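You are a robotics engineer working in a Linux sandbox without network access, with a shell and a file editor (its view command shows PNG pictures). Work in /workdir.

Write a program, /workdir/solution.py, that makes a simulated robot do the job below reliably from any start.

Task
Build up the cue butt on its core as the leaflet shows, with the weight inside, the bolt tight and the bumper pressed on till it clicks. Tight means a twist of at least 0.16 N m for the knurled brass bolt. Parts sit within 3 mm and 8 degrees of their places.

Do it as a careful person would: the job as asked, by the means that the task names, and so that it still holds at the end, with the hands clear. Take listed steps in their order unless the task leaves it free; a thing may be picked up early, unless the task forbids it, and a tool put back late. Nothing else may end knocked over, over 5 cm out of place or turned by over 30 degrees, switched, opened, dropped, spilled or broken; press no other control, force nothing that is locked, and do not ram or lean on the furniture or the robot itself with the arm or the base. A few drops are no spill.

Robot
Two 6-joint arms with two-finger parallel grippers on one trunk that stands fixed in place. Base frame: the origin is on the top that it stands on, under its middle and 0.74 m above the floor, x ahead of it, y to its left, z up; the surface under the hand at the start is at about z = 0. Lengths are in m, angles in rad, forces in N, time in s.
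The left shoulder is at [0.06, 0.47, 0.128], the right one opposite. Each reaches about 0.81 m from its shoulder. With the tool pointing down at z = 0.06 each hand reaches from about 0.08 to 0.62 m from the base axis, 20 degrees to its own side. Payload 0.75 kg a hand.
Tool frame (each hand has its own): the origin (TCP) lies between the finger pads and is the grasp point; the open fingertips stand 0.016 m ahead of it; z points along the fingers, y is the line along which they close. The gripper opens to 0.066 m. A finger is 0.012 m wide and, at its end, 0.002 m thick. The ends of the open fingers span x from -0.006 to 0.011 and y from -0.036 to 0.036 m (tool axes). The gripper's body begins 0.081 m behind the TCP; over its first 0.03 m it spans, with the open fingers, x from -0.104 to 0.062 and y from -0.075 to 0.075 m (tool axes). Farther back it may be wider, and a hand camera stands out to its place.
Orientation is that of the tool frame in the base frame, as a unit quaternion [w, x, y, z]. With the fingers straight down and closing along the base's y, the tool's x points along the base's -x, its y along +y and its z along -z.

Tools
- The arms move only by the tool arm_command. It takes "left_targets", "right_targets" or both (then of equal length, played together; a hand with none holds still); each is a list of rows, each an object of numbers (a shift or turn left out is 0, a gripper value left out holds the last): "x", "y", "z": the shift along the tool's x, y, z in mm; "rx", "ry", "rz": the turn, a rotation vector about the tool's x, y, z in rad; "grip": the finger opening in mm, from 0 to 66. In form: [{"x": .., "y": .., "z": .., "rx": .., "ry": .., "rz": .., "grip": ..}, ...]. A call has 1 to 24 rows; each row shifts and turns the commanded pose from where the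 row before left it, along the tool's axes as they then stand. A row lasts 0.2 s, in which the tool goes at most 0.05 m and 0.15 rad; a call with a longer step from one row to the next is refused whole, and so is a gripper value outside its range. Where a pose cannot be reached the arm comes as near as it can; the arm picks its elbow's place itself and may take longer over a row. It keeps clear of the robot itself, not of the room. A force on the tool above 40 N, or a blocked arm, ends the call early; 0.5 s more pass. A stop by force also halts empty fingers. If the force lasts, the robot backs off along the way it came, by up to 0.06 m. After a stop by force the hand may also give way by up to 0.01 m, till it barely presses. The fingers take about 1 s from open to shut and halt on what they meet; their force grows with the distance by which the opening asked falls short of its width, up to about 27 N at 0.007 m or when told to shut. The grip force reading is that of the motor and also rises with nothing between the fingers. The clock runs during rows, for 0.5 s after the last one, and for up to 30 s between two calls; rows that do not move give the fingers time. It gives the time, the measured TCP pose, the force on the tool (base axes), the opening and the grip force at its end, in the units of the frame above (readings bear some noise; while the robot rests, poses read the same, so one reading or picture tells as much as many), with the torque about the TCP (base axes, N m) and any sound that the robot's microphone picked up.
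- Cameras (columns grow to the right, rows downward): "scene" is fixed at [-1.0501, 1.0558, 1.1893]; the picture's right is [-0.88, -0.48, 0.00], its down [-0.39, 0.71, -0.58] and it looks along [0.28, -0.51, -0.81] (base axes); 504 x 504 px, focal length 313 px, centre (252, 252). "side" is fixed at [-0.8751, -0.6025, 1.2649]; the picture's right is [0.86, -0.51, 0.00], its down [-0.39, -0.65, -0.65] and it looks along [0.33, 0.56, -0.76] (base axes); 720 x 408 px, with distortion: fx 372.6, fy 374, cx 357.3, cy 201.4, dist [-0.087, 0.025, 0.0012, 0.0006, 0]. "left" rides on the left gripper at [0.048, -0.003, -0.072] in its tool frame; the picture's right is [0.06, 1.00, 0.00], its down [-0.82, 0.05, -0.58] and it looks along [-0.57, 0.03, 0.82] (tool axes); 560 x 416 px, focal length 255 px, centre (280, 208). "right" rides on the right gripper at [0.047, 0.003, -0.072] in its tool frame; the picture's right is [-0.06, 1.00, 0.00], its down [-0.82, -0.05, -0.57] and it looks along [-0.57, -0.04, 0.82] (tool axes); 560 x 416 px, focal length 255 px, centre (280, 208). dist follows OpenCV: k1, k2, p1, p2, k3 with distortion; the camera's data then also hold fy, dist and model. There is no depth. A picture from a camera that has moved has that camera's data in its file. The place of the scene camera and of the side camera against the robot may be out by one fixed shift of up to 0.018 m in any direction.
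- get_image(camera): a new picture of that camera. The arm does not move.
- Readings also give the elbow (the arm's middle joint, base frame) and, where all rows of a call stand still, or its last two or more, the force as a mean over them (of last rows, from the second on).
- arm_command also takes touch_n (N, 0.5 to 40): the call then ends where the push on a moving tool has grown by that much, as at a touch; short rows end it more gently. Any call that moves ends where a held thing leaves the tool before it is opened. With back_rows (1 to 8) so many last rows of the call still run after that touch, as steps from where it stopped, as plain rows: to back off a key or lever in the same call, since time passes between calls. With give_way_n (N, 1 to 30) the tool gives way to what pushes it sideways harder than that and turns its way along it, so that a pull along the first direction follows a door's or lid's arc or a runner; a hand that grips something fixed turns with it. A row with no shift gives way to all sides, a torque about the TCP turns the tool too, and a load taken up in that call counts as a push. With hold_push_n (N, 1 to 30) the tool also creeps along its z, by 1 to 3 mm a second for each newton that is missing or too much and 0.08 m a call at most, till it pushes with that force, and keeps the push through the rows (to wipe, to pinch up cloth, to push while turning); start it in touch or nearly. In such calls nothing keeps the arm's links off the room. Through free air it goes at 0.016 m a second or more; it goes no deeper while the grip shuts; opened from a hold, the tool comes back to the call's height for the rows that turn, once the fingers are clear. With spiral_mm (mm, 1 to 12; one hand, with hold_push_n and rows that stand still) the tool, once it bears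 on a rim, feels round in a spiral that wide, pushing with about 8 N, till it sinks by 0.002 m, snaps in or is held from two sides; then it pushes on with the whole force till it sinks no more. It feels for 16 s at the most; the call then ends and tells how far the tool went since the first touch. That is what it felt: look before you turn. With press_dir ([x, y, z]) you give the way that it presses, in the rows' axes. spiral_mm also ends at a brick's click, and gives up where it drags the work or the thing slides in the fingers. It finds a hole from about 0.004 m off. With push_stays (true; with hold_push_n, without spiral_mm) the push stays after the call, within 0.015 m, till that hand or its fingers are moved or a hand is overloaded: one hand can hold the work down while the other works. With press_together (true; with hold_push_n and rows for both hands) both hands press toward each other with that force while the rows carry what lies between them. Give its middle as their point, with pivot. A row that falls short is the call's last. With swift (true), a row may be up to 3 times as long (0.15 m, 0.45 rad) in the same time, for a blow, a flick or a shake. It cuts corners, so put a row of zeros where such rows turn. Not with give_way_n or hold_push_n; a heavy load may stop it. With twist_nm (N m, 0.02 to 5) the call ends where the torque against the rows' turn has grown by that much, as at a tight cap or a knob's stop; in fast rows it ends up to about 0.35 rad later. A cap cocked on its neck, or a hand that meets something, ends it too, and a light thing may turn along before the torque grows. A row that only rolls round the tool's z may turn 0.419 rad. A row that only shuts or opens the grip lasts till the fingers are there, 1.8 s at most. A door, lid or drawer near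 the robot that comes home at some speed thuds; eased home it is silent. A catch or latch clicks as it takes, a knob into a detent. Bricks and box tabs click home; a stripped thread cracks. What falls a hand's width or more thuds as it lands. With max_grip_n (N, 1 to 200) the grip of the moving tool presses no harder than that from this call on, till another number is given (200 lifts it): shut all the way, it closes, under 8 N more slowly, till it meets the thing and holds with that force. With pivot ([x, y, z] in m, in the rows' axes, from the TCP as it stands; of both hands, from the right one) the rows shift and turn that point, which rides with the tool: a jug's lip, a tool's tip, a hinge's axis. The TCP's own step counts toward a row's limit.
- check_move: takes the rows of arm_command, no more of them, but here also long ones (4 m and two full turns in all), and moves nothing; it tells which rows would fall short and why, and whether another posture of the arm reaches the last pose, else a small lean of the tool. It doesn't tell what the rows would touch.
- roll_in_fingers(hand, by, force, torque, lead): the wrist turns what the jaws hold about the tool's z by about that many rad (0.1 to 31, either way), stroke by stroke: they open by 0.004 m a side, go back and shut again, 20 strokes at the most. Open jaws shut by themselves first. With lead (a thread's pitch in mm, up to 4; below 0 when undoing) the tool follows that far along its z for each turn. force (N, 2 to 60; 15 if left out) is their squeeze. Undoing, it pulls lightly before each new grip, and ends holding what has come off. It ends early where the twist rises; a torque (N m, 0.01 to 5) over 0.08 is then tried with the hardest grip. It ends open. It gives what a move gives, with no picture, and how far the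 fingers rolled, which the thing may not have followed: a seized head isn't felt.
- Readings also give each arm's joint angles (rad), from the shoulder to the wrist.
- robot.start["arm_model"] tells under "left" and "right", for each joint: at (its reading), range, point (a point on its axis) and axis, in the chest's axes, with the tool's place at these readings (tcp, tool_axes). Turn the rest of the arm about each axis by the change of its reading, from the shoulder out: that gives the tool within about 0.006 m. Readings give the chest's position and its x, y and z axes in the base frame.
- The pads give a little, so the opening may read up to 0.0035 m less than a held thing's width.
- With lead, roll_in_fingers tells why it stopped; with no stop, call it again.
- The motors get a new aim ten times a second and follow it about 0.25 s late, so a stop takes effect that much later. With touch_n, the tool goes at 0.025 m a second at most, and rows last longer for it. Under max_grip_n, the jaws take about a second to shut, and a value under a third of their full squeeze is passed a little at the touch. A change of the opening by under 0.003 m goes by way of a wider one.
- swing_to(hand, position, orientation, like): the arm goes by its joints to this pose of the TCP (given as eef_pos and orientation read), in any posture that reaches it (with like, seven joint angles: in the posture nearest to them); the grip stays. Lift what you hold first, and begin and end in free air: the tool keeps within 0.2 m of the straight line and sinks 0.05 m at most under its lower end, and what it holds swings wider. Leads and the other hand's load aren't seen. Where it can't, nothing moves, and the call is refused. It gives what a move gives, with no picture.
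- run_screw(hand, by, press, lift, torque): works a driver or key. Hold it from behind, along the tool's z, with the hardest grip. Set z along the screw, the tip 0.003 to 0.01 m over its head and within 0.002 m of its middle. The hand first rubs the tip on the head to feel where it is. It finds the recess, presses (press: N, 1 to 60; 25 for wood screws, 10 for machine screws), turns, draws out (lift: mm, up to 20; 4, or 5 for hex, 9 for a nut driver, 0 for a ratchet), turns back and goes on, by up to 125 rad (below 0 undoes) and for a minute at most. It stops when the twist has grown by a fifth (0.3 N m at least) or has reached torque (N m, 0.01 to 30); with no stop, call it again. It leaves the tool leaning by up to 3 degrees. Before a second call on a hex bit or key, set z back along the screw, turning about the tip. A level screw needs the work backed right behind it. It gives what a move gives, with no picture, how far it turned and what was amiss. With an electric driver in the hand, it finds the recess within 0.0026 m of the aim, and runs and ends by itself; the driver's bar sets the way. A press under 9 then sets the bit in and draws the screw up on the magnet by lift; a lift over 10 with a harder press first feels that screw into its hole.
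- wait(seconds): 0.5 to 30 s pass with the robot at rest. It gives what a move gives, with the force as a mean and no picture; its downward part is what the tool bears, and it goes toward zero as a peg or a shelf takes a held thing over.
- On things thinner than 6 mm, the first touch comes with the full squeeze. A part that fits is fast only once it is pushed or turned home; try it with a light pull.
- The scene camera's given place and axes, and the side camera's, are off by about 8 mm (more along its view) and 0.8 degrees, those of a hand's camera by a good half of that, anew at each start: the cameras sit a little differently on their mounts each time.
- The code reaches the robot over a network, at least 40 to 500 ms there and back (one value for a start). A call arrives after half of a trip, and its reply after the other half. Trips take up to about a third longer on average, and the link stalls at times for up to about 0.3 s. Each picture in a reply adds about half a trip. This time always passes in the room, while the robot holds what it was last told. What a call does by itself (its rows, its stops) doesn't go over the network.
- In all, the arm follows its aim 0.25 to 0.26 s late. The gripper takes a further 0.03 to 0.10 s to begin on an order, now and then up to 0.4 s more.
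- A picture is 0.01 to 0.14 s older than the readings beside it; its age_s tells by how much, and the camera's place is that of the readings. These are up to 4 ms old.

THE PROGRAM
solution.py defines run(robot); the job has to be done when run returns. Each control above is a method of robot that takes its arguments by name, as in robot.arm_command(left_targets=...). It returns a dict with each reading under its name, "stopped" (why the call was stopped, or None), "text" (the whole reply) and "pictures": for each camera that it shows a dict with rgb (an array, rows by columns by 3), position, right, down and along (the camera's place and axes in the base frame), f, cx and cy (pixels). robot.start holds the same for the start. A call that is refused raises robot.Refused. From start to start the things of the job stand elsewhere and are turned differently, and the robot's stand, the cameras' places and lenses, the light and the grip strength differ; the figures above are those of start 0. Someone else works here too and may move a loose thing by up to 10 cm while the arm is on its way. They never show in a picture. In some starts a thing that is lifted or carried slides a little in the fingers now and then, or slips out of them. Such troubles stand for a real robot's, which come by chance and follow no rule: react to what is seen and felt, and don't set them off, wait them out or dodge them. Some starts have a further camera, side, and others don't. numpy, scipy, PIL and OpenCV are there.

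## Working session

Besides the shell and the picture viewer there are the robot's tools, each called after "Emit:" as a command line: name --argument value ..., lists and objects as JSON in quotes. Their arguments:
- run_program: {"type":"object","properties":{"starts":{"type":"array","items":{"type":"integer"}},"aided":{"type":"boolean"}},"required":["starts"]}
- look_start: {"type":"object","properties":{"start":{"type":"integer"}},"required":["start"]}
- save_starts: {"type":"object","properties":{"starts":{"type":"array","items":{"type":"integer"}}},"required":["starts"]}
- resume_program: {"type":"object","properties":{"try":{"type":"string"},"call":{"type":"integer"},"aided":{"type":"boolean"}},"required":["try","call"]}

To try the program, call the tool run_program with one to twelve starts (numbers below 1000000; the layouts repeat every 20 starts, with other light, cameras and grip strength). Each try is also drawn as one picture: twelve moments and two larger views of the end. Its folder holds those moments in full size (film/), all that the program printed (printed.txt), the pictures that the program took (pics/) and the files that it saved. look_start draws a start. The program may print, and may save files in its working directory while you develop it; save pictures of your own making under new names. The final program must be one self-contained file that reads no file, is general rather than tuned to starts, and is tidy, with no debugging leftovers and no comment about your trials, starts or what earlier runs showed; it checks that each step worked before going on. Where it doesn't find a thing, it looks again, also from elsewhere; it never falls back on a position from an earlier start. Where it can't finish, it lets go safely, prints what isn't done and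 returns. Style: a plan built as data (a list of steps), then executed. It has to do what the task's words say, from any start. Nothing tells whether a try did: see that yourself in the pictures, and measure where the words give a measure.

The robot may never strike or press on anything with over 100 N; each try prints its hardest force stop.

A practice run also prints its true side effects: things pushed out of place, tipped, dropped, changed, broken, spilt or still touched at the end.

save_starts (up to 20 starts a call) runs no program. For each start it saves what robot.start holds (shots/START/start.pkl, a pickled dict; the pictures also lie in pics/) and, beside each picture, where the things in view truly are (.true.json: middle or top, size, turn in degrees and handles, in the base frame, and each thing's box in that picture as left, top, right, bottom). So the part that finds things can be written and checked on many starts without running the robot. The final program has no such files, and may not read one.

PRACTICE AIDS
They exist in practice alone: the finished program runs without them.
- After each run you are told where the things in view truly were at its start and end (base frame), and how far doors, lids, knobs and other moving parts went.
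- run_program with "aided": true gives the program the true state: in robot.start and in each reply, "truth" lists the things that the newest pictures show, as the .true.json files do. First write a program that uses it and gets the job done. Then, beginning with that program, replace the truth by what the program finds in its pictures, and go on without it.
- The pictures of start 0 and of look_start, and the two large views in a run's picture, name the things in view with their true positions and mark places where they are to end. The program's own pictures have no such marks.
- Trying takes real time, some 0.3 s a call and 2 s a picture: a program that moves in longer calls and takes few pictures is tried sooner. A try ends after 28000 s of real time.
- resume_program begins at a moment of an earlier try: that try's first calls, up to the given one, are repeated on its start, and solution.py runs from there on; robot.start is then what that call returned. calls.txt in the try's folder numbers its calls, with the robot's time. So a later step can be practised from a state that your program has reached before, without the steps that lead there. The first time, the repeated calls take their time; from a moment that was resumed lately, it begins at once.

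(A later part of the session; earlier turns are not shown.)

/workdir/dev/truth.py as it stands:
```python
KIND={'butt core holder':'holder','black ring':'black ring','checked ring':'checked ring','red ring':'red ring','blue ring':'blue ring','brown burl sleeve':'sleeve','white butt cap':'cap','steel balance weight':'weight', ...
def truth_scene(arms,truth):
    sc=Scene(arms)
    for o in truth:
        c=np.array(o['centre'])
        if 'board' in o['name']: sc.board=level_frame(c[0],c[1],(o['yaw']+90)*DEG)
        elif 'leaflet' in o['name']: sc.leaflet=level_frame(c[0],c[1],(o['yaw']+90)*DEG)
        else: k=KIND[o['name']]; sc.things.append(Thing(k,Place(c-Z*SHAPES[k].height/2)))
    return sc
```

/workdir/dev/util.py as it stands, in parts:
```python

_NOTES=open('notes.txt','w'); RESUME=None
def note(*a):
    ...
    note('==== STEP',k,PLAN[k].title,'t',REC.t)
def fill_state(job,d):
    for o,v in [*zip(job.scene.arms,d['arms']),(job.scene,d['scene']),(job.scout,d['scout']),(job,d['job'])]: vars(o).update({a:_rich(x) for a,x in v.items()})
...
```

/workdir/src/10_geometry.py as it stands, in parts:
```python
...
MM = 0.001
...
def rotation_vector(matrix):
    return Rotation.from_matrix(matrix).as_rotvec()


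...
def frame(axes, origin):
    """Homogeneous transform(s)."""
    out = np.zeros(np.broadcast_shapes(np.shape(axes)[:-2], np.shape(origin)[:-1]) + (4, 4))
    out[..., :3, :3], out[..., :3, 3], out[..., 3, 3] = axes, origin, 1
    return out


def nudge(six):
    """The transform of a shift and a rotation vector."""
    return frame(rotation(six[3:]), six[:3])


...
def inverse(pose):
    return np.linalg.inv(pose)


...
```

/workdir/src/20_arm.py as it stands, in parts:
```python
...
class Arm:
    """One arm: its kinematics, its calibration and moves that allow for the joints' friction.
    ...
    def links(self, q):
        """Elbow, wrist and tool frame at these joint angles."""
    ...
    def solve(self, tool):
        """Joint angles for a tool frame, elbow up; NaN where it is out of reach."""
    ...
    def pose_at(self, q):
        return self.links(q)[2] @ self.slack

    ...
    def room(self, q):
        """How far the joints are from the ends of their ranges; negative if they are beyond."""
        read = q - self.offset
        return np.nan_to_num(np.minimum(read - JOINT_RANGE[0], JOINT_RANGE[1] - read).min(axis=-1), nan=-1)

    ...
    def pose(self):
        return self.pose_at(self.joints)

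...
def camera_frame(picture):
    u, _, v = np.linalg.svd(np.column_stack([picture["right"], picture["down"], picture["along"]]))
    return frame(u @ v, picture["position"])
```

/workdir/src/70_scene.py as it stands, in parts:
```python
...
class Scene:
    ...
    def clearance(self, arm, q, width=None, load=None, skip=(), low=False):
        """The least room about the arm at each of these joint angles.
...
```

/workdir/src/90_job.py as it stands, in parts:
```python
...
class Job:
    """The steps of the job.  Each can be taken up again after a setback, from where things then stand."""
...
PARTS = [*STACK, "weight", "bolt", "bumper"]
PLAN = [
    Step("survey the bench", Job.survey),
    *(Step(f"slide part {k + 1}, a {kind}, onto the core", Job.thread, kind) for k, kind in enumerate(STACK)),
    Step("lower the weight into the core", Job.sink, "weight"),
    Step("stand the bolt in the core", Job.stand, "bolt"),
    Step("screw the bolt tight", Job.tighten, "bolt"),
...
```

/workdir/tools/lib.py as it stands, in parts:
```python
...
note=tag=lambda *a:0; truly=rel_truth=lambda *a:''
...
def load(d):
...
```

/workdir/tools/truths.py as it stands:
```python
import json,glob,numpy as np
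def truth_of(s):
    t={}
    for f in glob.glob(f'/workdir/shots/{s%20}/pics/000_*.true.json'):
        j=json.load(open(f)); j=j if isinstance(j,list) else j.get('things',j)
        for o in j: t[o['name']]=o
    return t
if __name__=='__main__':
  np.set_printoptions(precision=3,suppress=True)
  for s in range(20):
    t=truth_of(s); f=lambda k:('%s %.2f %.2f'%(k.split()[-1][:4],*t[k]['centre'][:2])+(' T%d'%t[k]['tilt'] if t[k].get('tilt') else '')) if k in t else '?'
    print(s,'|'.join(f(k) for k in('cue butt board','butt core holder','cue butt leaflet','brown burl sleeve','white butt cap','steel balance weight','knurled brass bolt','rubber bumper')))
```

```bash
cd /workdir; cat tools/t26.py; cat tools/t25.py; python tools/truths.py 2>&1 | head -60
```

```text
from lib import *
d,a0,a1=sys.argv[1],int(sys.argv[2]),int(sys.argv[3]); side=sys.argv[4]
log=pickle.load(open(f'runs/{d}/log.pkl','rb'))
class R: start=log[0]['res']
if 'pictures' not in R.start or side not in R.start['pictures']: R.start={**pickle.load(open('/workdir/shots/2/start.pkl','rb')),**{k:v for k,v in R.start.items() if k!='pictures'}}
arm=Arm(R,side); aim=None
for e in log[1:]:
    k=e['args']
    if e['kind']=='swing_to' and k['hand']==side:
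        w,*xyz=k['orientation']; aim=frame(Rotation.from_quat([*xyz,w]).as_matrix(),k['position'])
    if side+'_targets' in k:
        for r in k[side+'_targets']: aim=aim@nudge(np.array([r['x']*MM,r['y']*MM,r['z']*MM,r['rx'],r['ry'],r['rz']]))
        arm.note(e['res'])
        if a0<=e['n']<=a1: print(e['n'],len(k[side+'_targets']),'q',(arm.read_joints[:5]*1000).round(0),'aim',(arm.solve(aim)[:5]*1000).round(0),'aim-q',((arm.solve(aim)-arm.read_joints)*1000).round(0),(arm.read_pose[:3,3]/MM).round(1),[l[:70] for l in e['res']['text'].split('\n') if not l.startswith(('left','right','chest','time_s'))])
from lib import *
for d in sys.argv[1:]:
    arms,S,ts,_=surveys(d)
    for views in S[:3]:
        for a in arms: a.offset,a.slack=np.zeros(6),np.eye(4); calibrate_mount([v for v in views if v.arm is a][0])
        for v in views: v.refresh()
        print(d,'true board',ts.board[:2,3]/MM)
        print('  ',*['%s%d(%d,%d,%d)'%(v.arm.side[0],len(k),b[0]/MM,b[1]/MM,b[2]/DEG) for v in views for k,px,b in [spot_rings(v)]])
        try: B=calibrate(arms,views); print('  ',B[:2,3]/MM,np.arctan2(B[1,0],B[0,0])/DEG,*[a.offset/DEG for a in arms])
        except Setback as e: print('  ',e)
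0 boar 0.27 -0.02|hold 0.20 -0.03|leaf 0.54 -0.04|slee 0.10 0.15|cap 0.43 -0.31|weig 0.29 -0.00|bolt 0.34 -0.12|bump 0.29 -0.18
1 ?|hold 0.19 -0.07|?|slee 0.24 0.25|cap 0.28 0.03 T21|weig 0.29 0.08|?|bump 0.06 -0.09 T21
2 boar 0.32 0.04|hold 0.30 0.04|leaf 0.60 0.03|slee 0.34 0.38|cap 0.41 0.01|weig 0.42 0.23|bolt 0.39 -0.24|bump 0.16 0.07
3 ?|hold 0.07 -0.27|leaf 0.45 0.13|slee 0.16 0.05|cap 0.24 -0.12|weig 0.05 0.18|bolt 0.24 0.09|bump 0.28 -0.24
4 boar 0.22 -0.01|hold 0.20 -0.01|leaf 0.47 0.11|slee 0.06 0.10|cap 0.32 -0.24 T25|weig 0.26 -0.35|bolt 0.30 -0.33|bump 0.35 -0.04 T169
5 ?|hold 0.21 -0.00|?|slee 0.14 0.25|cap 0.18 -0.35|weig 0.26 -0.31|?|bump 0.30 -0.38
6 boar 0.17 0.08|hold 0.16 0.08|leaf 0.44 0.16|slee 0.17 0.38|cap 0.23 -0.18|weig 0.26 0.08|bolt 0.26 -0.10|bump 0.32 -0.15
7 boar 0.17 0.09|hold 0.15 0.09|leaf 0.42 0.13|slee 0.18 0.34|cap 0.09 -0.24|weig -0.07 -0.03|bolt 0.06 -0.12|bump 0.27 -0.17 T23
8 boar 0.32 0.04|hold 0.31 0.04|leaf 0.58 0.04|slee 0.39 0.34 T90|cap 0.09 -0.07|weig 0.14 0.09|bolt 0.40 -0.27|bump 0.39 -0.10
9 boar 0.17 0.09|hold 0.15 0.09|leaf 0.42 -0.03|slee 0.02 0.11|cap 0.14 -0.24|weig 0.27 0.14|bolt 0.24 0.08|bump 0.03 -0.19
10 boar 0.32 0.04|hold 0.26 0.05|leaf 0.56 -0.03|slee 0.40 0.01|cap 0.41 -0.21|weig 0.37 -0.27|bolt 0.38 -0.24 T62|bump 0.40 -0.16
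11 boar 0.22 0.04|hold 0.20 0.03|leaf 0.49 0.07|slee 0.30 0.15|cap 0.01 -0.14|weig 0.27 -0.17|bolt 0.23 -0.28|bump 0.32 -0.05 T23
12 boar 0.27 0.04|hold 0.25 0.04|leaf 0.54 -0.05|slee 0.10 0.16|cap 0.10 -0.25|weig 0.39 0.17|bolt 0.36 -0.15|bump 0.27 -0.28
13 boar 0.32 0.04|hold 0.30 0.04|leaf 0.58 0.13|slee 0.14 0.05|cap 0.20 0.03|weig 0.44 0.00 T90|bolt 0.20 -0.12|bump 0.31 -0.28
14 boar 0.32 0.04|hold 0.30 0.04|leaf 0.59 0.01|slee 0.40 0.08|cap 0.34 -0.24 T25|weig 0.44 -0.13 T90|bolt 0.42 -0.21|bump 0.15 -0.24
15 boar 0.32 0.04|hold 0.30 0.04|leaf 0.60 0.04|slee 0.54 0.32|cap 0.42 0.12 T28|weig 0.38 -0.05|?|bump 0.15 -0.01
16 boar 0.22 -0.06|hold 0.20 -0.06|leaf 0.50 -0.07|slee 0.35 0.02 T90|cap 0.11 -0.20 T26|?|bolt 0.28 -0.39|bump 0.29 -0.34 T24
17 boar 0.22 -0.01|hold 0.20 -0.01|leaf 0.49 0.04|slee 0.28 0.33|cap 0.06 -0.13|weig 0.15 -0.09|bolt 0.22 -0.32|bump 0.33 0.04 T18
18 boar 0.32 0.04|hold 0.30 0.04|leaf 0.56 0.04|slee 0.15 0.14|cap 0.19 -0.00|weig 0.11 -0.08|bolt 0.43 -0.19 T90|bump 0.45 -0.25
19 boar 0.22 -0.01|hold 0.20 -0.01|leaf 0.47 0.01|slee 0.35 0.15 T90|cap 0.35 -0.32|weig 0.30 -0.20|bolt 0.32 -0.09|bump 0.09 -0.03
```

```bash
cd /workdir; cat > tools/t27.py <<'EOF'
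from lib import *
d,a0,a1,side=sys.argv[1],int(sys.argv[2]),int(sys.argv[3]),sys.argv[4]
log=pickle.load(open(f'runs/{d}/log.pkl','rb'))
class R: start={**pickle.load(open('/workdir/shots/2/start.pkl','rb')),**{k:v for k,v in log[0]['res'].items() if k!='pictures'}}
R.start['pictures']=log[0]['res']['pictures']
arm=Arm(R,side); aim=None
for e in log[1:]:
    k=e['args']
    if e['kind']=='swing_to' and k['hand']==side:
        w,*xyz=k['orientation']; aim=frame(Rotation.from_quat([*xyz,w]).as_matrix(),k['position'])
    if side+'_targets' in k:
        for r in k[side+'_targets']: aim=aim@nudge(np.array([r['x']*MM,r['y']*MM,r['z']*MM,r['rx'],r['ry'],r['rz']]))
        arm.note(e['res'])
        if a0<=e['n']<=a1: print(e['n'],len(k[side+'_targets']),'t',e['res']['time_s'],'q',(arm.read_joints[:5]*1000).round(0),'aim-q',((arm.solve(aim)-arm.read_joints)*1000).round(0),(arm.read_pose[:3,3]/MM).round(1))
    if e['kind']=='get_image' and k['camera']==side and a0<=e['n']<=a1:
        P=camera_frame(e['res']['pictures'][side])@inverse(arm.given_mount)
        print(e['n'],'pic   t',e['res'].get('time_s'),'q',(arm.solve(P)[:5]*1000).round(0),' '*30,(P[:3,3]/MM).round(1))
EOF
python tools/t27.py 019_start10 92 112 left; python tools/t27.py 019_start10 194 212 left;  python tools/t27.py 019_start12 212 228 left
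```

```text
92 24 t 336.7 q [-1128.  -173.  1367.   -43.  1798.] aim-q [ -6. -16. -23.   0.   3.   4.] [187.8 180.7 347. ]
93 11 t 339.9 q [-1138.   270.  1289.   -68.  1581.] aim-q [  3.  -5. -20.  -2.  -1.  -2.] [231.4  66.5 205. ]
94 pic   t None q [-1136.   267.  1295.   -69.  1582.]                                [231.5  68.2 205. ]
95 9 t 343.7 q [-1052.   228.  1338.   -65.  1572.] aim-q [  3. -26.   3.  -1.  -6.   2.] [260.5  92.7 208.9]
96 pic   t None q [-1048.   223.  1344.   -67.  1574.]                                [260.4  95.1 209.1]
97 8 t 347.4 q [-1093.   341.  1198.   -51.  1605.] aim-q [ -6.  -1. -28.   3.  11.   0.] [260.7  60.1 200.7]
98 8 t 350.1 q [-1095.   345.  1209.   -48.  1588.] aim-q [ -6. -29.  -2.   0.  -1.   1.] [261.1  58.5 195.5]
99 8 t 352.7 q [-1096.   342.  1216.   -50.  1585.] aim-q [ -7. -30.  -4.  -1.   0.   4.] [260.1  59.1 194.8]
100 8 t 355.3 q [-1095.   342.  1214.   -53.  1587.] aim-q [ -8. -30.  -4.   0.  -0.   2.] [259.7  58.8 195.3]
101 pic   t None q [-1093.   337.  1221.   -54.  1588.]                                [259.6  61.1 195.4]
102 8 t 358.8 q [-1098.   339.  1218.   -49.  1580.] aim-q [ -5. -32.  -2.  -3.  -2.  10.] [259.3  58.4 195.6]
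103 8 t 361.4 q [-1092.   335.  1224.   -56.  1573.] aim-q [ -9. -30.  -7.   2.   4.   6.] [260.5  59.1 195.6]
104 8 t 364.1 q [-1099.   339.  1215.   -51.  1582.] aim-q [ -6. -32.  -2.   1.   0.  11.] [258.8  57.8 196.6]
105 8 t 366.7 q [-1097.   337.  1216.   -51.  1582.] aim-q [ -6. -32.  -0.   0.  -2.   9.] [259.6  58.6 196.7]
106 pic   t None q [-1093.   334.  1220.   -53.  1586.]                                [259.7  60.6 196.9]
107 8 t 370.2 q [-1095.   345.  1206.   -53.  1597.] aim-q [ -7. -34.   3.   0.  -8.  10.] [259.8  59.2 196.3]
108 8 t 372.9 q [-1094.   340.  1219.   -55.  1580.] aim-q [ -8. -31.  -7.   3.   2.   4.] [259.7  58.8 194.7]
109 pic   t None q [-1091.   336.  1225.   -57.  1584.]                                [259.7  61.  194.9]
110 8 t 376.3 q [-1099.   339.  1259.   -50.  1534.] aim-q [-4. -6. -9. -0. 10. -3.] [259.3  57.4 183.1]
111 pic   t None q [-1096.   335.  1266.   -52.  1536.]                                [259.1  59.4 183.1]
112 17 t 381.8 q [-1101.   376.  1427.   -51.  1334.] aim-q [ 3. -6.  0. -5. -0.  6.] [259.   56.4 116.4]
194 11 t 600.6 q [-1085.   447.   925.  -221.  1792.] aim-q [ -7.  -5. -20.  -6.   2.  -9.] [242.7  32.1 236.5]
195 pic   t None q [-1083.   440.   936.  -223.  1790.]                                [242.2  34.1 236.8]
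196 8 t 604.5 q [-1030.   379.  1048.  -211.  1755.] aim-q [  3. -25. -12.   0.   4.  -1.] [258.9  58.8 232.2]
197 8 t 607.1 q [-1024.   383.  1065.  -210.  1736.] aim-q [ -9. -32.   1.  -1.  -5.  -0.] [262.2  58.6 225.1]
198 8 t 609.8 q [-1029.   375.  1080.  -210.  1722.] aim-q [ -7. -29.  -5.  -2.   1.  -2.] [259.9  57.9 224.1]
199 8 t 612.4 q [-1025.   382.  1068.  -214.  1736.] aim-q [ -9. -35.   3.   1.  -8.  -1.] [260.8  58.4 224.9]
200 pic   t None q [-1024.   375.  1079.  -215.  1734.]                                [260.2  60.3 224.9]
201 8 t 615.9 q [-1029.   381.  1068.  -207.  1729.] aim-q [ -6. -38.   9.  -4.  -8.   3.] [260.7  57.1 225. ]
202 8 t 618.6 q [-1026.   366.  1094.  -211.  1714.] aim-q [ -7. -28.  -9.  -5.   4.   2.] [259.9  59.5 224.3]
203 8 t 621.2 q [-1027.   380.  1065.  -212.  1733.] aim-q [ -6. -32.   4.  -4.  -5.   4.] [260.6  57.6 226.6]
204 8 t 623.8 q [-1026.   377.  1078.  -214.  1729.] aim-q [ -7. -31.  -1.  -2.  -5.   7.] [259.9  58.8 224.4]
205 8 t 626.5 q [-1029.   377.  1077.  -211.  1727.] aim-q [ -5. -32.  -1.  -4.  -5.   5.] [259.7  58.  224.5]
206 8 t 629.0 q [-1024.   374.  1079.  -215.  1722.] aim-q [ -9. -30.  -3.   0.  -1.   6.] [261.1  58.4 225.1]
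207 pic   t None q [-1022.   367.  1091.  -216.  1722.]                                [260.5  60.8 225.2]
208 8 t 632.6 q [-1029.   375.  1078.  -207.  1726.] aim-q [ -6. -30.  -3.  -5.  -3.   0.] [260.1  58.5 224.7]
209 pic   t None q [-1027.   370.  1087.  -211.  1727.]                                [259.3  60.4 224.9]
210 8 t 636.1 q [-1030.   365.  1120.  -208.  1679.] aim-q [ -2. -25.  10.  -9.  -6.   0.] [260.2  56.8 217.2]
211 pic   t None q [-1028.   357.  1133.  -211.  1676.]                                [259.4  59.  217.2]
212 20 t 642.2 q [-1028.   385.  1367.  -214.  1416.] aim-q [ 0. -3. -3. -7.  9. -2.] [260.8  55.1 134.3]
212 pic   t None q [-1110.   281.  1274.   -67.  1560.]                                [246.5  64.4 204.6]
213 8 t 761.3 q [-1145.   371.  1151.   -54.  1582.] aim-q [ -4.  -7. -18.   3.   3.  -8.] [245.1  35.8 200.8]
214 8 t 763.9 q [-1148.   373.  1176.   -50.  1552.] aim-q [ -2. -33.   1.  -6.  -3.  -2.] [244.8  34.3 192.5]
215 8 t 766.4 q [-1145.   369.  1179.   -52.  1553.] aim-q [ -4. -31.  -2.  -4.  -2.  -4.] [245.7  35.6 193.8]
216 8 t 769.0 q [-1147.   377.  1168.   -51.  1560.] aim-q [ -4. -37.   7.  -4.  -8.  -6.] [245.5  34.2 193.2]
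217 8 t 771.5 q [-1147.   371.  1177.   -49.  1555.] aim-q [ -3. -35.   3.  -6.  -7.  -5.] [245.1  35.3 193.2]
218 pic   t None q [-1148.   377.  1166.   -52.  1560.]                                [245.   33.8 193.4]
219 8 t 774.8 q [-1158.   349.  1211.   -30.  1515.] aim-q [ -2. -31.  -3.  -3.   0.  -4.] [243.8  34.8 193.1]
220 8 t 777.4 q [-1152.   355.  1203.   -33.  1524.] aim-q [ -7. -33.  -1.   1.  -3.  -9.] [246.1  35.8 192.8]
221 8 t 779.9 q [-1160.   356.  1202.   -25.  1525.] aim-q [ -3. -35.   1.  -3.  -6.  -5.] [244.   34.9 192.4]
222 8 t 782.5 q [-1159.   356.  1201.   -25.  1524.] aim-q [ -2. -36.   4.  -5.  -7.  -6.] [244.6  34.7 193.1]
223 pic   t None q [-1159.   362.  1189.   -28.  1532.]                                [244.5  33.2 193.6]
224 8 t 785.9 q [-1161.   341.  1222.   -18.  1501.] aim-q [ -2. -34.   3.   1.  -6.  -4.] [244.8  35.3 193.7]
225 pic   t None q [-1162.   349.  1208.   -19.  1509.]                                [244.8  33.7 194.2]
226 8 t 789.2 q [-1161.   332.  1275.   -19.  1450.] aim-q [ -0. -11.  -4.  -6.  -0.  -3.] [244.4  36.3 182. ]
227 pic   t None q [-1162.   340.  1263.   -20.  1457.]                                [244.5  34.7 182.1]
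228 17 t 794.5 q [-1159.   372.  1451.   -22.  1238.] aim-q [-2. -5. -5. -2.  2. -8.] [245.1  36.2 111.3]
```

```bash
cd /workdir; cat > tools/t28.py <<'EOF'
from lib import *
for d in sys.argv[1:]:
  log=pickle.load(open(f'runs/{d}/log.pkl','rb'))
  for side in('left','right'):
    class R: start=log[0]['res']
    arm=Arm(R,side); P=[arm.read_pose]; C=[camera_frame(R.start['pictures'][side])]
    for e in log[1:]:
        if 'left_width' in e['res']: arm.note(e['res'])
        if e['kind']=='get_image' and e['args']['camera']==side: P.append(arm.read_pose); C.append(camera_frame(e['res']['pictures'][side]))
    P,C=np.array(P),np.array(C)
    def res(v,world=True):
        E=inverse(nudge(v[:6]*world)@P@arm.given_mount@nudge(v[6:]))@C
        return np.c_[E[:,:3,3]/MM,rotation_vector(E[:,:3,:3])*1000]
    for world in(False,True):
        r=least_squares(lambda v:res(v,world)[1:].ravel(),np.zeros(12),loss='soft_l1',f_scale=.2,x_scale=1e-3)
        print(d,side,len(P),'world' if world else 'mount',r.x*1000,'rms',res(r.x,world)[1:].std(0),'first',res(r.x,world)[0])
print(log[3]['res'].keys(), [e for e in log if e['kind']=='get_image'][0]['res'])
EOF
python tools/t28.py 019_start10 019_start12 019_start14 | cut -c1-900
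```

```text
019_start10 left 99 mount [  0.    34.31  -0.21   1.38 -24.65   2.33  -1.06   0.     0.11  -2.26  -1.34   0.56] rms [0.79 0.53 0.43 1.83 1.63 1.13] first [ 1.06 -0.   -0.12  2.26  1.34 -0.56]
019_start10 left 99 world [-0.45  1.36 -0.63  1.66  1.3   0.1  -0.9   0.61 -0.48 -2.07 -1.12  1.03] rms [0.21 0.24 0.24 0.9  0.95 0.75] first [ 0.03 -0.09 -0.24  0.86 -0.35 -1.94]
019_start10 right 78 mount [  0.   -11.52   0.09  -0.51 -11.97  -7.47  -0.58  -0.04   0.26  -2.3    0.08  -0.81] rms [0.31 0.37 0.26 1.26 1.7  1.26] first [ 0.58  0.04 -0.26  2.3  -0.08  0.81]
019_start10 right 78 world [ 0.08  0.43  0.25  1.53  1.49  0.97 -0.34 -0.13 -0.14 -1.93 -1.68 -1.19] rms [0.21 0.26 0.34 0.76 0.83 0.74] first [ 0.16 -0.28 -0.64  0.37 -0.07  1.2 ]
019_start12 left 115 mount [ 0.   -1.62  1.65  4.13 -7.8   8.5   0.92 -0.23 -0.23 -1.49 -0.26 -1.13] rms [0.54 0.45 0.32 1.29 1.13 0.99] first [-0.92  0.23  0.23  1.49  0.26  1.13]
019_start12 left 115 world [-0.17 -0.58 -0.66  0.11  1.33 -0.49  0.74  0.28 -1.07 -1.29  0.19 -1.38] rms [0.22 0.18 0.2  0.79 0.82 0.85] first [ 0.02  0.1   0.17 -0.02 -0.04  0.85]
019_start12 right 78 mount [ 0.   -3.31 -0.62 -0.33  0.53 -7.91  0.04  0.34  0.18 -0.29  0.9  -0.43] rms [0.35 0.39 0.27 1.23 1.31 1.01] first [-0.04 -0.34 -0.18  0.29 -0.9   0.43]
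019_start12 right 78 world [-0.76 -0.34 -0.02  0.1   1.41  0.33  0.05  0.61 -0.   -0.59  0.63 -0.22] rms [0.22 0.24 0.2  0.76 0.96 0.78] first [ 0.23 -0.17 -0.23 -0.82 -0.84  0.49]
019_start14 left 70 mount [  0.   -14.19  -0.84   0.3   24.15  -1.06   2.1   -0.11   0.3   -1.07  -0.71   1.36] rms [0.79 0.57 0.36 1.06 1.03 0.94] first [-2.1   0.11 -0.3   1.07  0.71 -1.36]
019_start14 left 70 world [-0.4  -1.03 -0.91 -0.52  0.88 -0.64  1.27  0.68 -0.71 -0.68 -0.49  0.61] rms [0.2  0.17 0.17 0.81 0.85 0.89] first [-0.2   0.08 -0.22 -0.22  1.25 -0.89]
019_start14 right 20 mount [ 0.   -7.39  5.81  0.02 -0.77  5.09  0.19  0.49  0.17  0.55  0.12  0.49] rms [0.48 0.34 0.31 0.79 1.05 0.98] first [-0.19 -0.49 -0.17 -0.55 -0.12 -0.49]
019_start14 right 20 world [-0.71 -0.14 -0.76 -0.61  0.84 -0.73  0.11  1.16 -0.4   0.01  0.54 -0.17] rms [0.14 0.15 0.14 0.71 0.75 0.8 ] first [-0.02 -0.25  0.03 -0.83  0.41 -0.05]
dict_keys(['stopped', 'text', 'time_s', 'left_eef_pos', 'left_orientation', 'left_ft_force', 'left_mean force', 'left_torque', 'left_width', 'left_gripper_force', 'left_joint angles', 'left_elbow', 'right_eef_pos', 'right_orientation', 'right_ft_force', 'right_mean force', 'right_torque', 'right_width', 'right_gripper_force', 'right_joint angles', 'right_elbow', "right joints allow a turn about the tool's z of", 'chest position', 'chest axes', 'truth', 'pictures']) {'stopped': None, 'text': 'taken', 'taken': '', 'truth': [{'name': 'butt core holder', 'centre': [0.303, 0.04, 0.092], 'size': [0.124, 0.124, 0.165], 'yaw': -90.0, 'tilt': 0, 'foot_top_z': [0.009, 0.174]}, {'name': 'black ring', 'centre': [0.268, 0.155, 0.02], 'size': [0.03, 0.03, 0.005], 'yaw': -90.0, 'tilt': 0, 'foot_top_z': [0.017, 0.022]}, {'name': 'checked ring', 'centre': [0.268, 0.218, 0.021], 'size': [0.03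, 0.03, 0.008
```

```bash
cd /workdir; cat > tools/t28.py <<'EOF'
from lib import *
for d in sys.argv[1:]:
  log=pickle.load(open(f'runs/{d}/log.pkl','rb'))
  for side in('left','right'):
    class R: start=log[0]['res']
    arm=Arm(R,side); J=lambda:np.array(arm.angles)[[0,1,3,4,5,6]]
    Q=[J()]; Q2=[arm.read_joints]; C=[camera_frame(R.start['pictures'][side])]
    for e in log[1:]:
        if 'left_width' in e['res']: arm.note(e['res'])
        if e['kind']=='get_image' and e['args']['camera']==side: Q.append(J()); Q2.append(arm.read_joints); C.append(camera_frame(e['res']['pictures'][side]))
    Q,Q2,C=np.array(Q),np.array(Q2),np.array(C); P=arm.links(Q)[2]
    print('dq',((Q-Q2)*1000).mean(0),((Q-Q2)*1000).std(0))
    def res(v,world=True):
        E=inverse(nudge(v[:6]*world)@P@arm.given_mount@nudge(v[6:]))@C
        return np.c_[E[:,:3,3]/MM,rotation_vector(E[:,:3,:3])*1000]
    for world in(True,):
        r=least_squares(lambda v:res(v,world)[1:].ravel(),np.zeros(12),loss='soft_l1',f_scale=.2,x_scale=1e-3)
        print(d,side,len(P),'world' if world else 'mount',r.x*1000,'rms',res(r.x,world)[1:].std(0),'first',res(r.x,world)[0])
print(log[3]['res']['text']); print(R.start['arm_model']['left']); print(R.start['pictures']['left'])
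EOF
python tools/t28.py 019_start10 019_start12 | cut -c1-1500
```

```text
dq [ 2037.96     1.78    -1.62   181.91    -0.19 -1270.91] [ 397.      1.03    1.62  196.89    1.46 3328.96]
019_start10 left 99 world [  15.19 -809.3  -123.49  -76.31    1.4    -8.52   28.5   160.67 -110.35   -2.5   -69.82   98.69] rms [ 126.42   93.18   66.12    0.72  950.08 1191.76] first [-23.34 -69.66 -60.02  -1.2  160.53 -28.25]
dq [-0.07  1.35 -1.17  0.13  0.09 -0.63] [0.64 1.02 1.53 1.09 1.59 1.13]
019_start10 right 78 world [ 0.01  0.52  0.33  1.64  1.45 -0.18 -0.38  0.07 -0.34 -2.45 -1.33 -1.59] rms [0.27 0.31 0.33 0.88 0.81 0.91] first [ 0.45 -0.39 -0.23  0.04  0.44  0.04]
dq [2154.13    1.55   -0.96  119.15   -0.72 -922.04] [ 600.62    1.12    1.82  254.87    1.6  3379.92]
019_start12 left 115 world [-257.89 -599.62  -25.82    8.97    2.99 -303.2    44.13   61.45    5.     -1.63  -58.4    81.63] rms [ 136.71  132.17   94.67    2.22 1141.12 1525.31] first [-260.82    2.84   18.2    -4.15  245.73 -298.8 ]
dq [ 0.07  1.69 -1.21 -0.06 -0.57 -0.84] [0.86 1.   1.47 1.14 1.37 1.2 ]
019_start12 right 78 world [-0.92 -0.67  0.2  -0.02  1.39  0.04  0.14  0.62 -0.07 -1.21  0.34  0.36] rms [0.3  0.3  0.31 0.98 0.81 0.94] first [-0.09 -0.24 -0.39 -0.48 -0.1   1.16]
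time_s: 6.0
left_eef_pos: [0.2876, 0.0019, 0.226]
left_orientation: [-0.007, 0.004, 1.0, 0.014]
left_ft_force: [-1.5, 2.3, -1.8]
left_mean force: [-1.07, 3.08, -2.14]
left_torque: [-0.09, 0.01, 0.02]
left_width: 0.0658
left_gripper_force: 0.1
left_joint angles: [1.119, 0.806, 0.0, 0.305, 0.0, 2.061, 1.108]
left_elbow: [0.1728, 0.2356, 0.2928]
right_eef_pos: [0.2762, -0.4698, 0.3172]
right_orientation: [0.004, 0.0, 1.0, -0.002]
right_ft_force: [5.1, 1.4, 3.4]
right_mean force: [4.99, 1.27, 4.08]
right_torque: [0.05, -0.14, -0.1]
right_width: 0.066
right_gripper_force: 0.1
right_joint angles: [0.003, -0.429, 0.0, 1.691, -0.003, 1.874, 0.002]
right_elbow: [-0.0119, -0.4682, 0.4254]
right joints allow a turn about the tool's z of: [2.967, -2.967]
chest position: [0.0, -0.0, 0.128]
chest axes: [[1.0, 0.0, 0.0], [0.0, 1.0, 0.0], [0.0, 0.0, 1.0]]
{'at': [1.11788, 0.80582, 0.0, 0.28903, 0.00087, 2.06961, 1.10898], 'range': [[-3.05433, 3.05433], [-1.81514, 1.22173], [0.0, 0.0], [0.03491, 3.10669], [-3.05433, 3.05433], [-1.8326, 2.19911], [-3.05433, 3.05433]], 'point': [[0.06, 0.47, -0.048], [0.06, 0.47, 0.0], [0.06, 0.47, 0.0], [0.1728, 0.2383, 0.1648], [0.2505, 0.0785, 0.2565], [0.2894, -0.0015, 0.3023], [0.2883, 0.0007, 0.1976]], 'axis': [[0.0, 0.0, -1.0], [0.8992, 0.4376, 0.0], [0.0, 0.0, 0.0], [0.8992, 0.4376, 0.0], [-0.389, 0.7992, -0.4582], [0.8993, 0.4372, -0.0008], [0.0107, -0.0203, 0.9997]], 'slides': [False, False, False, False, False, False, False], 'tcp': [0.2874, 0.0026, 0.1026], 'tool_axes': [[-0.9999, 0.0084, 0.0101], [0.0086, 0.9998, 0.0202], [-0.0099, 0.0203, -0.9997]]}
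{'position': array([ 0.24, -0.  ,  0.3 ]), 'right': array([-0.05,  1.  ,  0.02]), 'down': array([0.82, 0.03, 0.57]), 'along': array([ 0.56,  0.05, -0.82]), 'f': 254.7, 'cx': 280.0, 'cy': 208.0, 'age_s': 0.036}
```

```bash
cd /workdir; ls runs/019_start10 runs/019_start10/pics | head -40; tail -2 runs/019_start10/printed.txt runs/019_start12/printed.txt runs/019_start4/printed.txt; grep -n -e SETB -e STEP -e exam -e survey runs/019_start{4,7,16}/notes.txt | cut -c6-170; python - <<'EOF'
import pickle
log=pickle.load(open('runs/019_start10/log.pkl','rb'))
print({(e['kind'],tuple(e['res'].get('pictures') or ())) for e in log})
EOF
```

```text
runs/019_start10:
calls.txt
film
film.png
log.pkl
notes.txt
pics
printed.txt
s0.pkl
s1.pkl
s10.pkl
s11.pkl
s12.pkl
s13.pkl
s14.pkl
s2.pkl
s3.pkl
s4.pkl
s5.pkl
s6.pkl
s7.pkl
s8.pkl
s9.pkl
solution.py

runs/019_start10/pics:
000_left.json
000_left.png
000_right.json
000_right.png
000_scene.json
000_scene.png
000_side.json
000_side.png
006_left.json
006_left.png
009_left.json
009_left.png
012_left.json
012_left.png
019_start4/notes.txt:1:0 ==== STEP 0 survey the bench t 0
019_start4/notes.txt:4:50 survey [219.9 -10.2] 9 err[2 -0 1]T0
019_start4/notes.txt:6:57 examined bumper [354.9 -39.2 10.9] bumper 0.56 166.59 err[0 0 2]T169
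019_start4/notes.txt:8:63 examined cap [325.9 -238.1 17.4] cap 0.56 25.31 err[3 1 -1]T25
019_start4/notes.txt:10:63 SETBACK survey the bench Setback('no free way for the right arm')
019_start4/notes.txt:13:114 survey [220.1 -10.1] 9 err[2 -0 1]T0
019_start4/notes.txt:15:118 examined bumper [356.3 -38.5 9.8] bumper 0.64 11.55 err[2 1 1]T169
019_start4/notes.txt:17:122 examined cap [326.5 -238.2 14.7] cap 0.61 25.74 err[5 1 -2]T25
019_start4/notes.txt:19:131 examined sleeve [56.9 99.5 25.4] sleeve 0.57 0.12 err[0 -1 -0]T0
019_start4/notes.txt:45:135 examined weight [134.5 156.8 9.2] bolt 0.39 88.78 err[-159 494 5]T0
019_start4/notes.txt:55:140 examined weight [135.2 183.5 11.1] weight 0.62 90.02 err[-127 535 -11]T0
019_start4/notes.txt:57:140 ==== STEP 1 slide part 1, a black ring, onto the core t 449.20
019_start4/notes.txt:81:173 ==== STEP 2 slide part 2, a checked ring, onto the core t 533.30
019_start4/notes.txt:103:210 ==== STEP 3 slide part 3, a black ring, onto the core t 609.60
019_start4/notes.txt:127:246 ==== STEP 4 slide part 4, a sleeve, onto the core t 685.50
019_start4/notes.txt:150:286 ==== STEP 5 slide part 5, a black ring, onto the core t 764.40
019_start4/notes.txt:168:316 ==== STEP 6 slide part 6, a checked ring, onto the core t 828.20
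019_start4/notes.txt:186:340 ==== STEP 7 slide part 7, a black ring, onto the core t 874.00
019_start4/notes.txt:205:365 ==== STEP 8 slide part 8, a red ring, onto the core t 919.60
019_start4/notes.txt:228:405 ==== STEP 9 slide part 9, a cap, onto the core t 1001.50
019_start4/notes.txt:246:435 ==== STEP 10 lower the weight into the core t 1060.30
019_start4/notes.txt:247:435 SETBACK lower the weight into the core Setback('the weight cannot be reached where it is')
019_start4/notes.txt:248:438 SETBACK lower the weight into the core Setback('the weight cannot be reached where it is')
019_start4/notes.txt:249:440 SETBACK lower the weight into the core Setback('the weight cannot be reached where it is')
019_start4/notes.txt:250:442 SETBACK lower the weight into the core Setback('the weight cannot be reached where it is')
019_start4/notes.txt:251:444 SETBACK lower the weight into the core Setback('the weight cannot be reached where it is')
019_start4/notes.txt:252:446 SETBACK lower the weight into the core Setback('the weight cannot be reached where it is')
019_start7/notes.txt:1:0 ==== STEP 0 survey the bench t 0
019_start7/notes.txt:4:50 survey [182.6 96.9] 6 err[15 6 1]T0
019_start7/notes.txt:6:56 examined sleeve [191.3 343.4 34.7] sleeve 0.68 0.28 err[7 7 -2]T0
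019_start7/notes.txt:37:56 SETBACK survey the bench Setback('no free way for the left arm')
019_start7/notes.txt:40:106 survey [167.1 91.3] 9 err[-1 1 1]T0
019_start7/notes.txt:42:110 examined bumper [268.6 -174.0 12.5] bumper 0.47 17.68 err[-1 1 1]T23
019_start7/notes.txt:44:114 examined cap [88.4 -235.6 9.2] cap 0.54 0.43 err[0 3 -1]T0
019_start7/notes.txt:46:121 examined sleeve [186.4 337.4 34.4] sleeve 0.48 0.57 err[2 0 -3]T0
019_start7/notes.txt:48:125 SETBACK survey the bench Setback('no free way for the right arm')
019_start7/notes.txt:51:177 SETBACK survey the bench Setback('the board was not seen well enough')
019_start7/notes.txt:54:227 survey [173.3 93.8] 6 err[5 4 1]T0
019_start7/notes.txt:56:233 examined sleeve [188.1 340.1 34.5] sleeve 0.59 0.40 err[3 3 -3]T0
019_start7/notes.txt:76:233 SETBACK survey the bench Setback('no free way for the left arm')
019_start7/notes.txt:79:283 survey [148.1 87.1] 6 err[-20 -2 1]T0
019_start7/notes.txt:81:289 examined sleeve [179.3 331.7 34.6] sleeve 0.55 0.58 err[-5 -5 -3]T0
019_start7/notes.txt:121:289 SETBACK survey the bench Setback('no free way for the left arm')
019_start7/notes.txt:122:294 SETBACK survey the bench Setback('no free way for the left arm')
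019_start16/notes.txt:1:0 ==== STEP 0 survey the bench t 0
019_start16/notes.txt:4:50 survey [218.3 -57.4] 9 err[0 2 1]T0
019_start16/notes.txt:6:58 examined sleeve [353.2 24.0 15.3] sleeve 0.57 90.02 err[-0 4 0]T90
019_start16/notes.txt:8:64 examined bumper [298.8 -336.4 12.5] bumper 0.55 22.02 err[5 4 0]T24
019_start16/notes.txt:10:69 examined cap [116.1 -202.6 16.7] cap 0.80 26.32 err[2 2 -1]T26
019_start16/notes.txt:14:69 SETBACK survey the bench Setback('no free way for the right arm')
019_start16/notes.txt:15:74 SETBACK survey the bench Setback('no free way for the right arm')
019_start16/notes.txt:16:79 SETBACK survey the bench Setback('no free way for the right arm')
019_start16/notes.txt:19:131 survey [218.6 -57.4] 9 err[0 2 1]T0
019_start16/notes.txt:21:139 examined sleeve [353.3 23.6 16.0] sleeve 0.62 90.41 err[0 5 1]T90
019_start16/notes.txt:23:145 examined bumper [298.8 -336.4 13.7] bumper 0.58 22.36 err[5 4 0]T24
019_start16/notes.txt:25:150 examined cap [116.4 -202.7 16.4] cap 0.86 26.25 err[2 1 -0]T26
019_start16/notes.txt:28:150 SETBACK survey the bench Setback('no free way for the right arm')
019_start16/notes.txt:29:155 SETBACK survey the bench Setback('no free way for the right arm')
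019_start16/notes.txt:32:207 survey [218.3 -57.5] 9 err[1 2 1]T0
019_start16/notes.txt:34:214 examined sleeve [353.3 23.7 14.8] sleeve 0.57 89.35 err[-0 4 1]T90
019_start16/notes.txt:36:220 examined bumper [298.7 -336.0 13.6] bumper 0.55 22.16 err[5 4 0]T24
019_start16/notes.txt:38:225 examined cap [116.1 -202.7 16.7] cap 0.84 26.35 err[2 2 -1]T26
019_start16/notes.txt:42:225 SETBACK survey the bench Setback('no free way for the right arm')
{('get_image', ('left',)), ('get_image', ('right',)), ('arm_command', ()), ('swing_to', ()), ('start', ('scene', 'right', 'left', 'side'))}tail: option used in invalid context -- 2
```

```bash
cd /workdir; cat > tools/replay.py <<'EOF'
"""open-loop replay of a logged run: Replay(run) behaves like robot while the kinds of the calls match"""
from lib import *
class Diverged(Exception): pass
class Replay:
    class Refused(Exception): pass
    def __init__(s,d,n=0):
        s.d=f'/workdir/runs/{d}'; s.log=pickle.load(open(s.d+'/log.pkl','rb')); s.by={e.get('n',0):e for e in s.log}
        s.files={c:sorted(glob.glob(f'{s.d}/pics/*_{c}.png'),key=lambda f:int(os.path.basename(f).split('_')[0])) for c in('left','right')}
        cnt={'left':0,'right':0}; s.pic={}
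        for e in s.log:
            for c in (e['res'].get('pictures') or {}):
                if c in cnt and cnt[c]<len(s.files[c]): s.pic[e.get('n',0),c]=s.files[c][cnt[c]]; cnt[c]+=1
        s.start=s.res(0); s.n=n; s.t=0
    def res(s,n):
        r=dict(s.by[n]['res']); r['pictures']={c:{**p,'rgb':cv2.imread(s.pic[n,c])[...,::-1].copy()} for c,p in (r.get('pictures') or {}).items() if (n,c) in s.pic}
        if 'truth' in r: s.truth=r['truth']
        return r
    def __getattr__(s,name):
        if name.startswith('_') or name in('truth','tag'): raise AttributeError(name)
        def call(**k):
            s.n+=1; e=s.by.get(s.n)
            if not e or e['kind']!=name: raise Diverged(f'{s.n} {name} vs {e and e["kind"]}')
            return s.res(s.n)
        return call
_u=open('/workdir/dev/util.py').read().replace("open('notes.txt','w')","sys.stdout")
def use(R):
    g=Arm.__init__.__globals__; g['REC']=R; exec(_u,g); g['dump']=lambda *a:0; return g
def job_at(d,k):
    R=Replay(d); g=use(R); job=Job(R,PARTS); S=pickle.load(open(f'/workdir/runs/{d}/s{k}.pkl','rb')); g['fill_state'](job,S); R.n=S['n']; return R,job
EOF
cat > tools/t29.py <<'EOF'
from replay import *
import traceback
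R,job=job_at(sys.argv[1],int(sys.argv[2])); st=PLAN[int(sys.argv[2])]
try: st.action(job,st.part)
except Setback as e:
    tb=e.__traceback__
    while tb.tb_next: tb=tb.tb_next
    L=tb.tb_frame.f_locals; print(e,R.n)
    if 'goal' in L:
        arm=L['arm']; sc=job.scene
        print('start',L['start'],arm.pose[:3,3],arm.pose[:3,2],'goal',L['goal'],arm.pose_at(L['goal'])[:3,3],arm.pose_at(L['goal'])[:3,2],'room',L['end_room']/MM,arm.room(L['goal']),len(L['firsts']),len(L['lasts']),'width',arm.width)
        for nm,q0 in(('start',L['start']),('goal',L['goal'])):
            for h in (0,*L['heights']):
                q=L['raised'](q0,h) if h else q0; qq=q0+(q-q0)*np.linspace(0,1,12)[:,None]
                print(nm,h,arm.pose_at(q)[:3,3],L['free'](q0,q),(sc.clearance(arm,qq,load=arm.load)/MM).round(0))
        for a in L['firsts'][-1:]:
          for b in L['lasts'][-1:]:
            for w in ([a,b],[a,*L['high'],b]):
                print([ (sc.clearance(arm,p+(q-p)*np.linspace(0,1,12)[:,None],load=arm.load)/MM).round(0) for p,q in zip(w,w[1:])])
EOF
(python tools/t29.py 019_start10 1 | tail -22 | cut -c1-330) & (python tools/t29.py 019_start4 0 | tail -18 | cut -c1-330 > v/o4.txt); wait; cat v/o4.txt
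```

```text
80 hover [1.6 -2.8 0.2] (0.72 96) 0.69 err[4 3 -0]T0
83 hover [1.3 -2.5 1.6] (0.72 107) 0.72 err[4 3 1]T0
84 at [0.1 -1.8 0.2]
85 shut [0.2 -0.6 0.5] 30.10 22.80
87 load [2.2 0.0 10.0] [-0.4 -0.2 -0.2] [0.9 -0.1] (0.40 92) slid [-1.0 -0.0 0.5] [0.1 0.2] (0.69 92) 30.10 err[4 3 2]T0
87 SLID
no free way for the left arm 87
start [-0.96  0.2   1.88 -0.02  1.07 -0.16] [0.27 0.16 0.06] [-0.02 -0.   -1.  ] goal [-1.08  0.26  1.3  -0.02  1.59 -2.4 ] [0.26 0.08 0.2 ] [-0.02 -0.   -1.  ] room [17.24 15.29] 0.5447799190637537 1 6 width 0.0301
start 0 [0.27 0.16 0.06] True [17. 17. 17. 17. 17. 17. 17. 17. 17. 17. 17. 17.]
start 0.04 [0.27 0.16 0.1 ] False [17. 17. 17. 17. 17. 17. 17. 17. 17. 17. 17. 18.]
start 0.09 [0.27 0.16 0.15] False [17. 16. 16. 15. 15. 15. 19. 25. 32. 39. 46. 53.]
start 0.15 [0.27 0.16 0.21] False [17. 15. 13. 12. 19. 30. 41. 49. 56. 63. 71. 80.]
start 0.22 [0.27 0.16 0.28] False [ 17.  11.   7.  18.  34.  42.  51.  62.  73.  87. 158. 178.]
start 0.28 [0.27 0.16 0.34] False [ 17.   7.   8.  27.  35.  46.  58.  75. 161. 187. 209. 223.]
goal 0 [0.26 0.08 0.2 ] True [15. 15. 15. 15. 15. 15. 15. 15. 15. 15. 15. 15.]
goal 0.04 [0.26 0.08 0.24] True [15. 19. 22. 26. 29. 33. 37. 40. 44. 47. 51. 55.]
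goal 0.09 [0.26 0.08 0.29] True [ 15.  23.  31.  40.  48.  56. 140. 148. 156. 164. 172. 179.]
goal 0.15 [0.24 0.12 0.35] True [ 15.  29.  43.  58. 146. 160. 173. 187. 200. 214. 227. 240.]
goal 0.22 [0.26 0.08 0.2 ] True [15. 15. 15. 15. 15. 15. 15. 15. 15. 15. 15. 15.]
goal 0.28 [0.26 0.08 0.2 ] True [15. 15. 15. 15. 15. 15. 15. 15. 15. 15. 15. 15.]
[array([17., -3., -3., -8.,  5.,  7.,  4.,  5.,  6.,  7.,  6., 15.])]
[array([ 17.,  14.,  20.,  41.,  55.,  69.,  84., 101., 176., 204., 233., 259.]), array([259., 251., 248., 249., 254., 254., 258., 257., 256., 257., 254., 252.]), array([252., 238., 223., 208., 194., 179., 164., 149.,  64.,  48.,  31.,  15.])]
63 examined cap [325.9 -238.1 17.4] cap 0.56 25.31 err[3 1 -1]T25
63 spot [63.0 93.0 29.0] sleeve 0.63
no free way for the right arm 63
start [ 1.16  0.43  1.64 -0.6   1.61 -0.78] [ 0.3  -0.19  0.09] [ 0.35 -0.61 -0.71] goal [ 1.56  0.79  0.73  0.01  1.63 -0.01] [0.06 0.08 0.11] [ 0.  0. -1.] room [19.75 23.61] 0.33936266924175673 3 3 width 0.066
start 0 [ 0.3  -0.19  0.09] True [20. 20. 20. 20. 20. 20. 20. 20. 20. 20. 20. 20.]
start 0.04 [ 0.3  -0.19  0.13] False [20. 20. 20. 20. 20. 20. 20. 20. 20. 20. 20. 20.]
start 0.09 [ 0.3  -0.19  0.18] False [20. 20. 20. 19. 19. 19. 19. 19. 20. 23. 28. 34.]
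start 0.15 [ 0.3  -0.19  0.24] False [20. 19. 18. 18. 18. 18. 25. 36. 45. 56. 66. 77.]
start 0.22 [ 0.3  -0.19  0.09] True [20. 20. 20. 20. 20. 20. 20. 20. 20. 20. 20. 20.]
start 0.28 [ 0.3  -0.19  0.09] True [20. 20. 20. 20. 20. 20. 20. 20. 20. 20. 20. 20.]
goal 0 [0.06 0.08 0.11] True [24. 24. 24. 24. 24. 24. 24. 24. 24. 24. 24. 24.]
goal 0.04 [0.06 0.08 0.15] True [24. 24. 25. 26. 27. 27. 28. 28. 29. 29. 30. 30.]
goal 0.09 [0.06 0.06 0.2 ] False [24. 23. 23. 23. 22. 22. 22. 23. 23. 24. 25. 26.]
goal 0.15 [0.06 0.03 0.26] False [24. 23. 23. 23. 23. 24. 26. 27. 30. 33. 37. 42.]
goal 0.22 [ 0.06 -0.06  0.33] False [24. 20. 18. 19. 22. 28. 35. 41. 47. 53. 58. 65.]
goal 0.28 [0.06 0.08 0.11] True [24. 24. 24. 24. 24. 24. 24. 24. 24. 24. 24. 24.]
[array([ 20.,  -4., -19., -21., -16., -27., -13.,  -1.,  14.,  29.,  26.,  24.])]
[array([ 20.,  13.,   9.,  24.,  36.,  61.,  91., 125., 159., 194., 214., 217.]), array([217., 208., 200., 191., 183., 175., 167., 159., 152., 144., 136., 128.]), array([128., 105.,  84.,  65.,  51.,  43.,  36.,  28.,  20.,  15.,  17.,  24.])]
```

```bash
cd /workdir; (python tools/t29.py 019_start16 0 | tail -18 | cut -c1-330) & (python tools/t29.py 019_start7 0 | tail -18 | cut -c1-330 > v/o4.txt); wait; cat v/o4.txt
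```

```text
69 spot [336.0 3.0 7.0] bolt 0.38
69 spot [282.0 30.0 7.0] weight 0.68
no free way for the right arm 69
start [ 1.86  0.26  1.89 -0.5   1.61 -0.6 ] [ 0.07 -0.17  0.09] [ 0.61 -0.36 -0.71] goal [ 1.15  0.67  0.95 -0.    1.52  0.11] [0.28 0.02 0.11] [ 0.  0. -1.] room [10.89 24.9 ] 0.47920806300875574 3 6 width 0.0662
start 0 [ 0.07 -0.17  0.09] True [11. 11. 11. 11. 11. 11. 11. 11. 11. 11. 11. 11.]
start 0.04 [ 0.07 -0.17  0.13] False [11. 10. 10.  9.  9.  9.  9.  8.  8.  8.  8.  8.]
start 0.09 [ 0.07 -0.17  0.18] False [11.  9.  8.  7.  6.  5.  5.  5.  5.  6.  7.  9.]
start 0.15 [ 0.07 -0.17  0.24] False [11.  7.  4.  2.  0. -0. -0.  1.  3.  6. 10. 15.]
start 0.22 [ 0.07 -0.17  0.09] True [11. 11. 11. 11. 11. 11. 11. 11. 11. 11. 11. 11.]
start 0.28 [ 0.07 -0.17  0.09] True [11. 11. 11. 11. 11. 11. 11. 11. 11. 11. 11. 11.]
goal 0 [0.28 0.02 0.11] True [25. 25. 25. 25. 25. 25. 25. 25. 25. 25. 25. 25.]
goal 0.04 [0.28 0.02 0.15] True [25. 26. 27. 29. 31. 33. 35. 38. 40. 43. 46. 49.]
goal 0.09 [0.28 0.02 0.2 ] True [25. 29. 34. 40. 46. 53. 60. 66. 73. 79. 85. 85.]
goal 0.15 [ 0.25 -0.03  0.26] True [ 25.  28.  36.  45.  56.  64.  62.  59.  60.  63.  69. 145.]
goal 0.22 [ 0.23 -0.08  0.33] True [ 25.  31.  45.  62.  58.  56.  61. 140. 160. 179. 199. 217.]
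goal 0.28 [0.28 0.02 0.11] True [25. 25. 25. 25. 25. 25. 25. 25. 25. 25. 25. 25.]
[array([ 11., -14., -25., -26., -17.,   8.,   2.,   3.,  -8.,  -7.,   8.,  25.])]
[array([11.,  6.,  4.,  5., 11., 14., 13., 16., 25., 34., 46., 62.]), array([ 62.,  62.,  72.,  79.,  95., 117., 144., 160., 175., 194., 215., 237.]), array([237., 230., 214., 195., 173., 148.,  50.,  37.,  42.,  50.,  31.,  25.])]
56 spot [132.0 -99.0 18.0] bolt 0.35
56 spot [90.0 339.0 7.0] weight 0.51
no free way for the left arm 56
start [-1.17  0.14  2.04  0.28  1.71  0.33] [0.2  0.29 0.11] [-0.01  0.71 -0.7 ] goal [-1.47  0.13  2.1   0.07  1.7   0.08] [0.09 0.28 0.1 ] [ 0.    0.71 -0.71] room [13.95 35.64] 0.41817695263637034 4 6 width 0.066
start 0 [0.2  0.29 0.11] True [14. 14. 14. 14. 14. 14. 14. 14. 14. 14. 14. 14.]
start 0.04 [0.2  0.29 0.15] False [14. 14. 14. 14. 13. 13. 13. 13. 14. 14. 14. 14.]
start 0.09 [0.2  0.29 0.2 ] False [14. 13. 12. 12. 12. 11. 11. 14. 19. 26. 32. 38.]
start 0.15 [0.2  0.29 0.11] True [14. 14. 14. 14. 14. 14. 14. 14. 14. 14. 14. 14.]
start 0.22 [0.2  0.29 0.11] True [14. 14. 14. 14. 14. 14. 14. 14. 14. 14. 14. 14.]
start 0.28 [0.2  0.29 0.11] True [14. 14. 14. 14. 14. 14. 14. 14. 14. 14. 14. 14.]
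goal 0 [0.09 0.28 0.1 ] True [36. 36. 36. 36. 36. 36. 36. 36. 36. 36. 36. 36.]
goal 0.04 [0.09 0.28 0.13] True [36. 37. 37. 36. 36. 36. 36. 36. 36. 36. 37. 37.]
goal 0.09 [0.09 0.28 0.19] True [36. 36. 36. 36. 36. 36. 36. 36. 36. 39. 41. 45.]
goal 0.15 [0.09 0.28 0.1 ] True [36. 36. 36. 36. 36. 36. 36. 36. 36. 36. 36. 36.]
goal 0.22 [0.09 0.28 0.1 ] True [36. 36. 36. 36. 36. 36. 36. 36. 36. 36. 36. 36.]
goal 0.28 [0.09 0.28 0.1 ] True [36. 36. 36. 36. 36. 36. 36. 36. 36. 36. 36. 36.]
[array([14., 11., 10.,  6.,  6.,  4.,  1.,  4., 11., 19., 28., 36.])]
[array([ 14.,   0.,   0.,   6.,  19.,  50.,  83.,  98., 151., 184., 200., 216.]), array([216., 219., 211., 203., 196., 188., 181., 173., 166., 160., 153., 147.]), array([147., 136., 128., 121.,  83.,  75.,  65.,  40.,  33.,  33.,  34.,  36.])]
```

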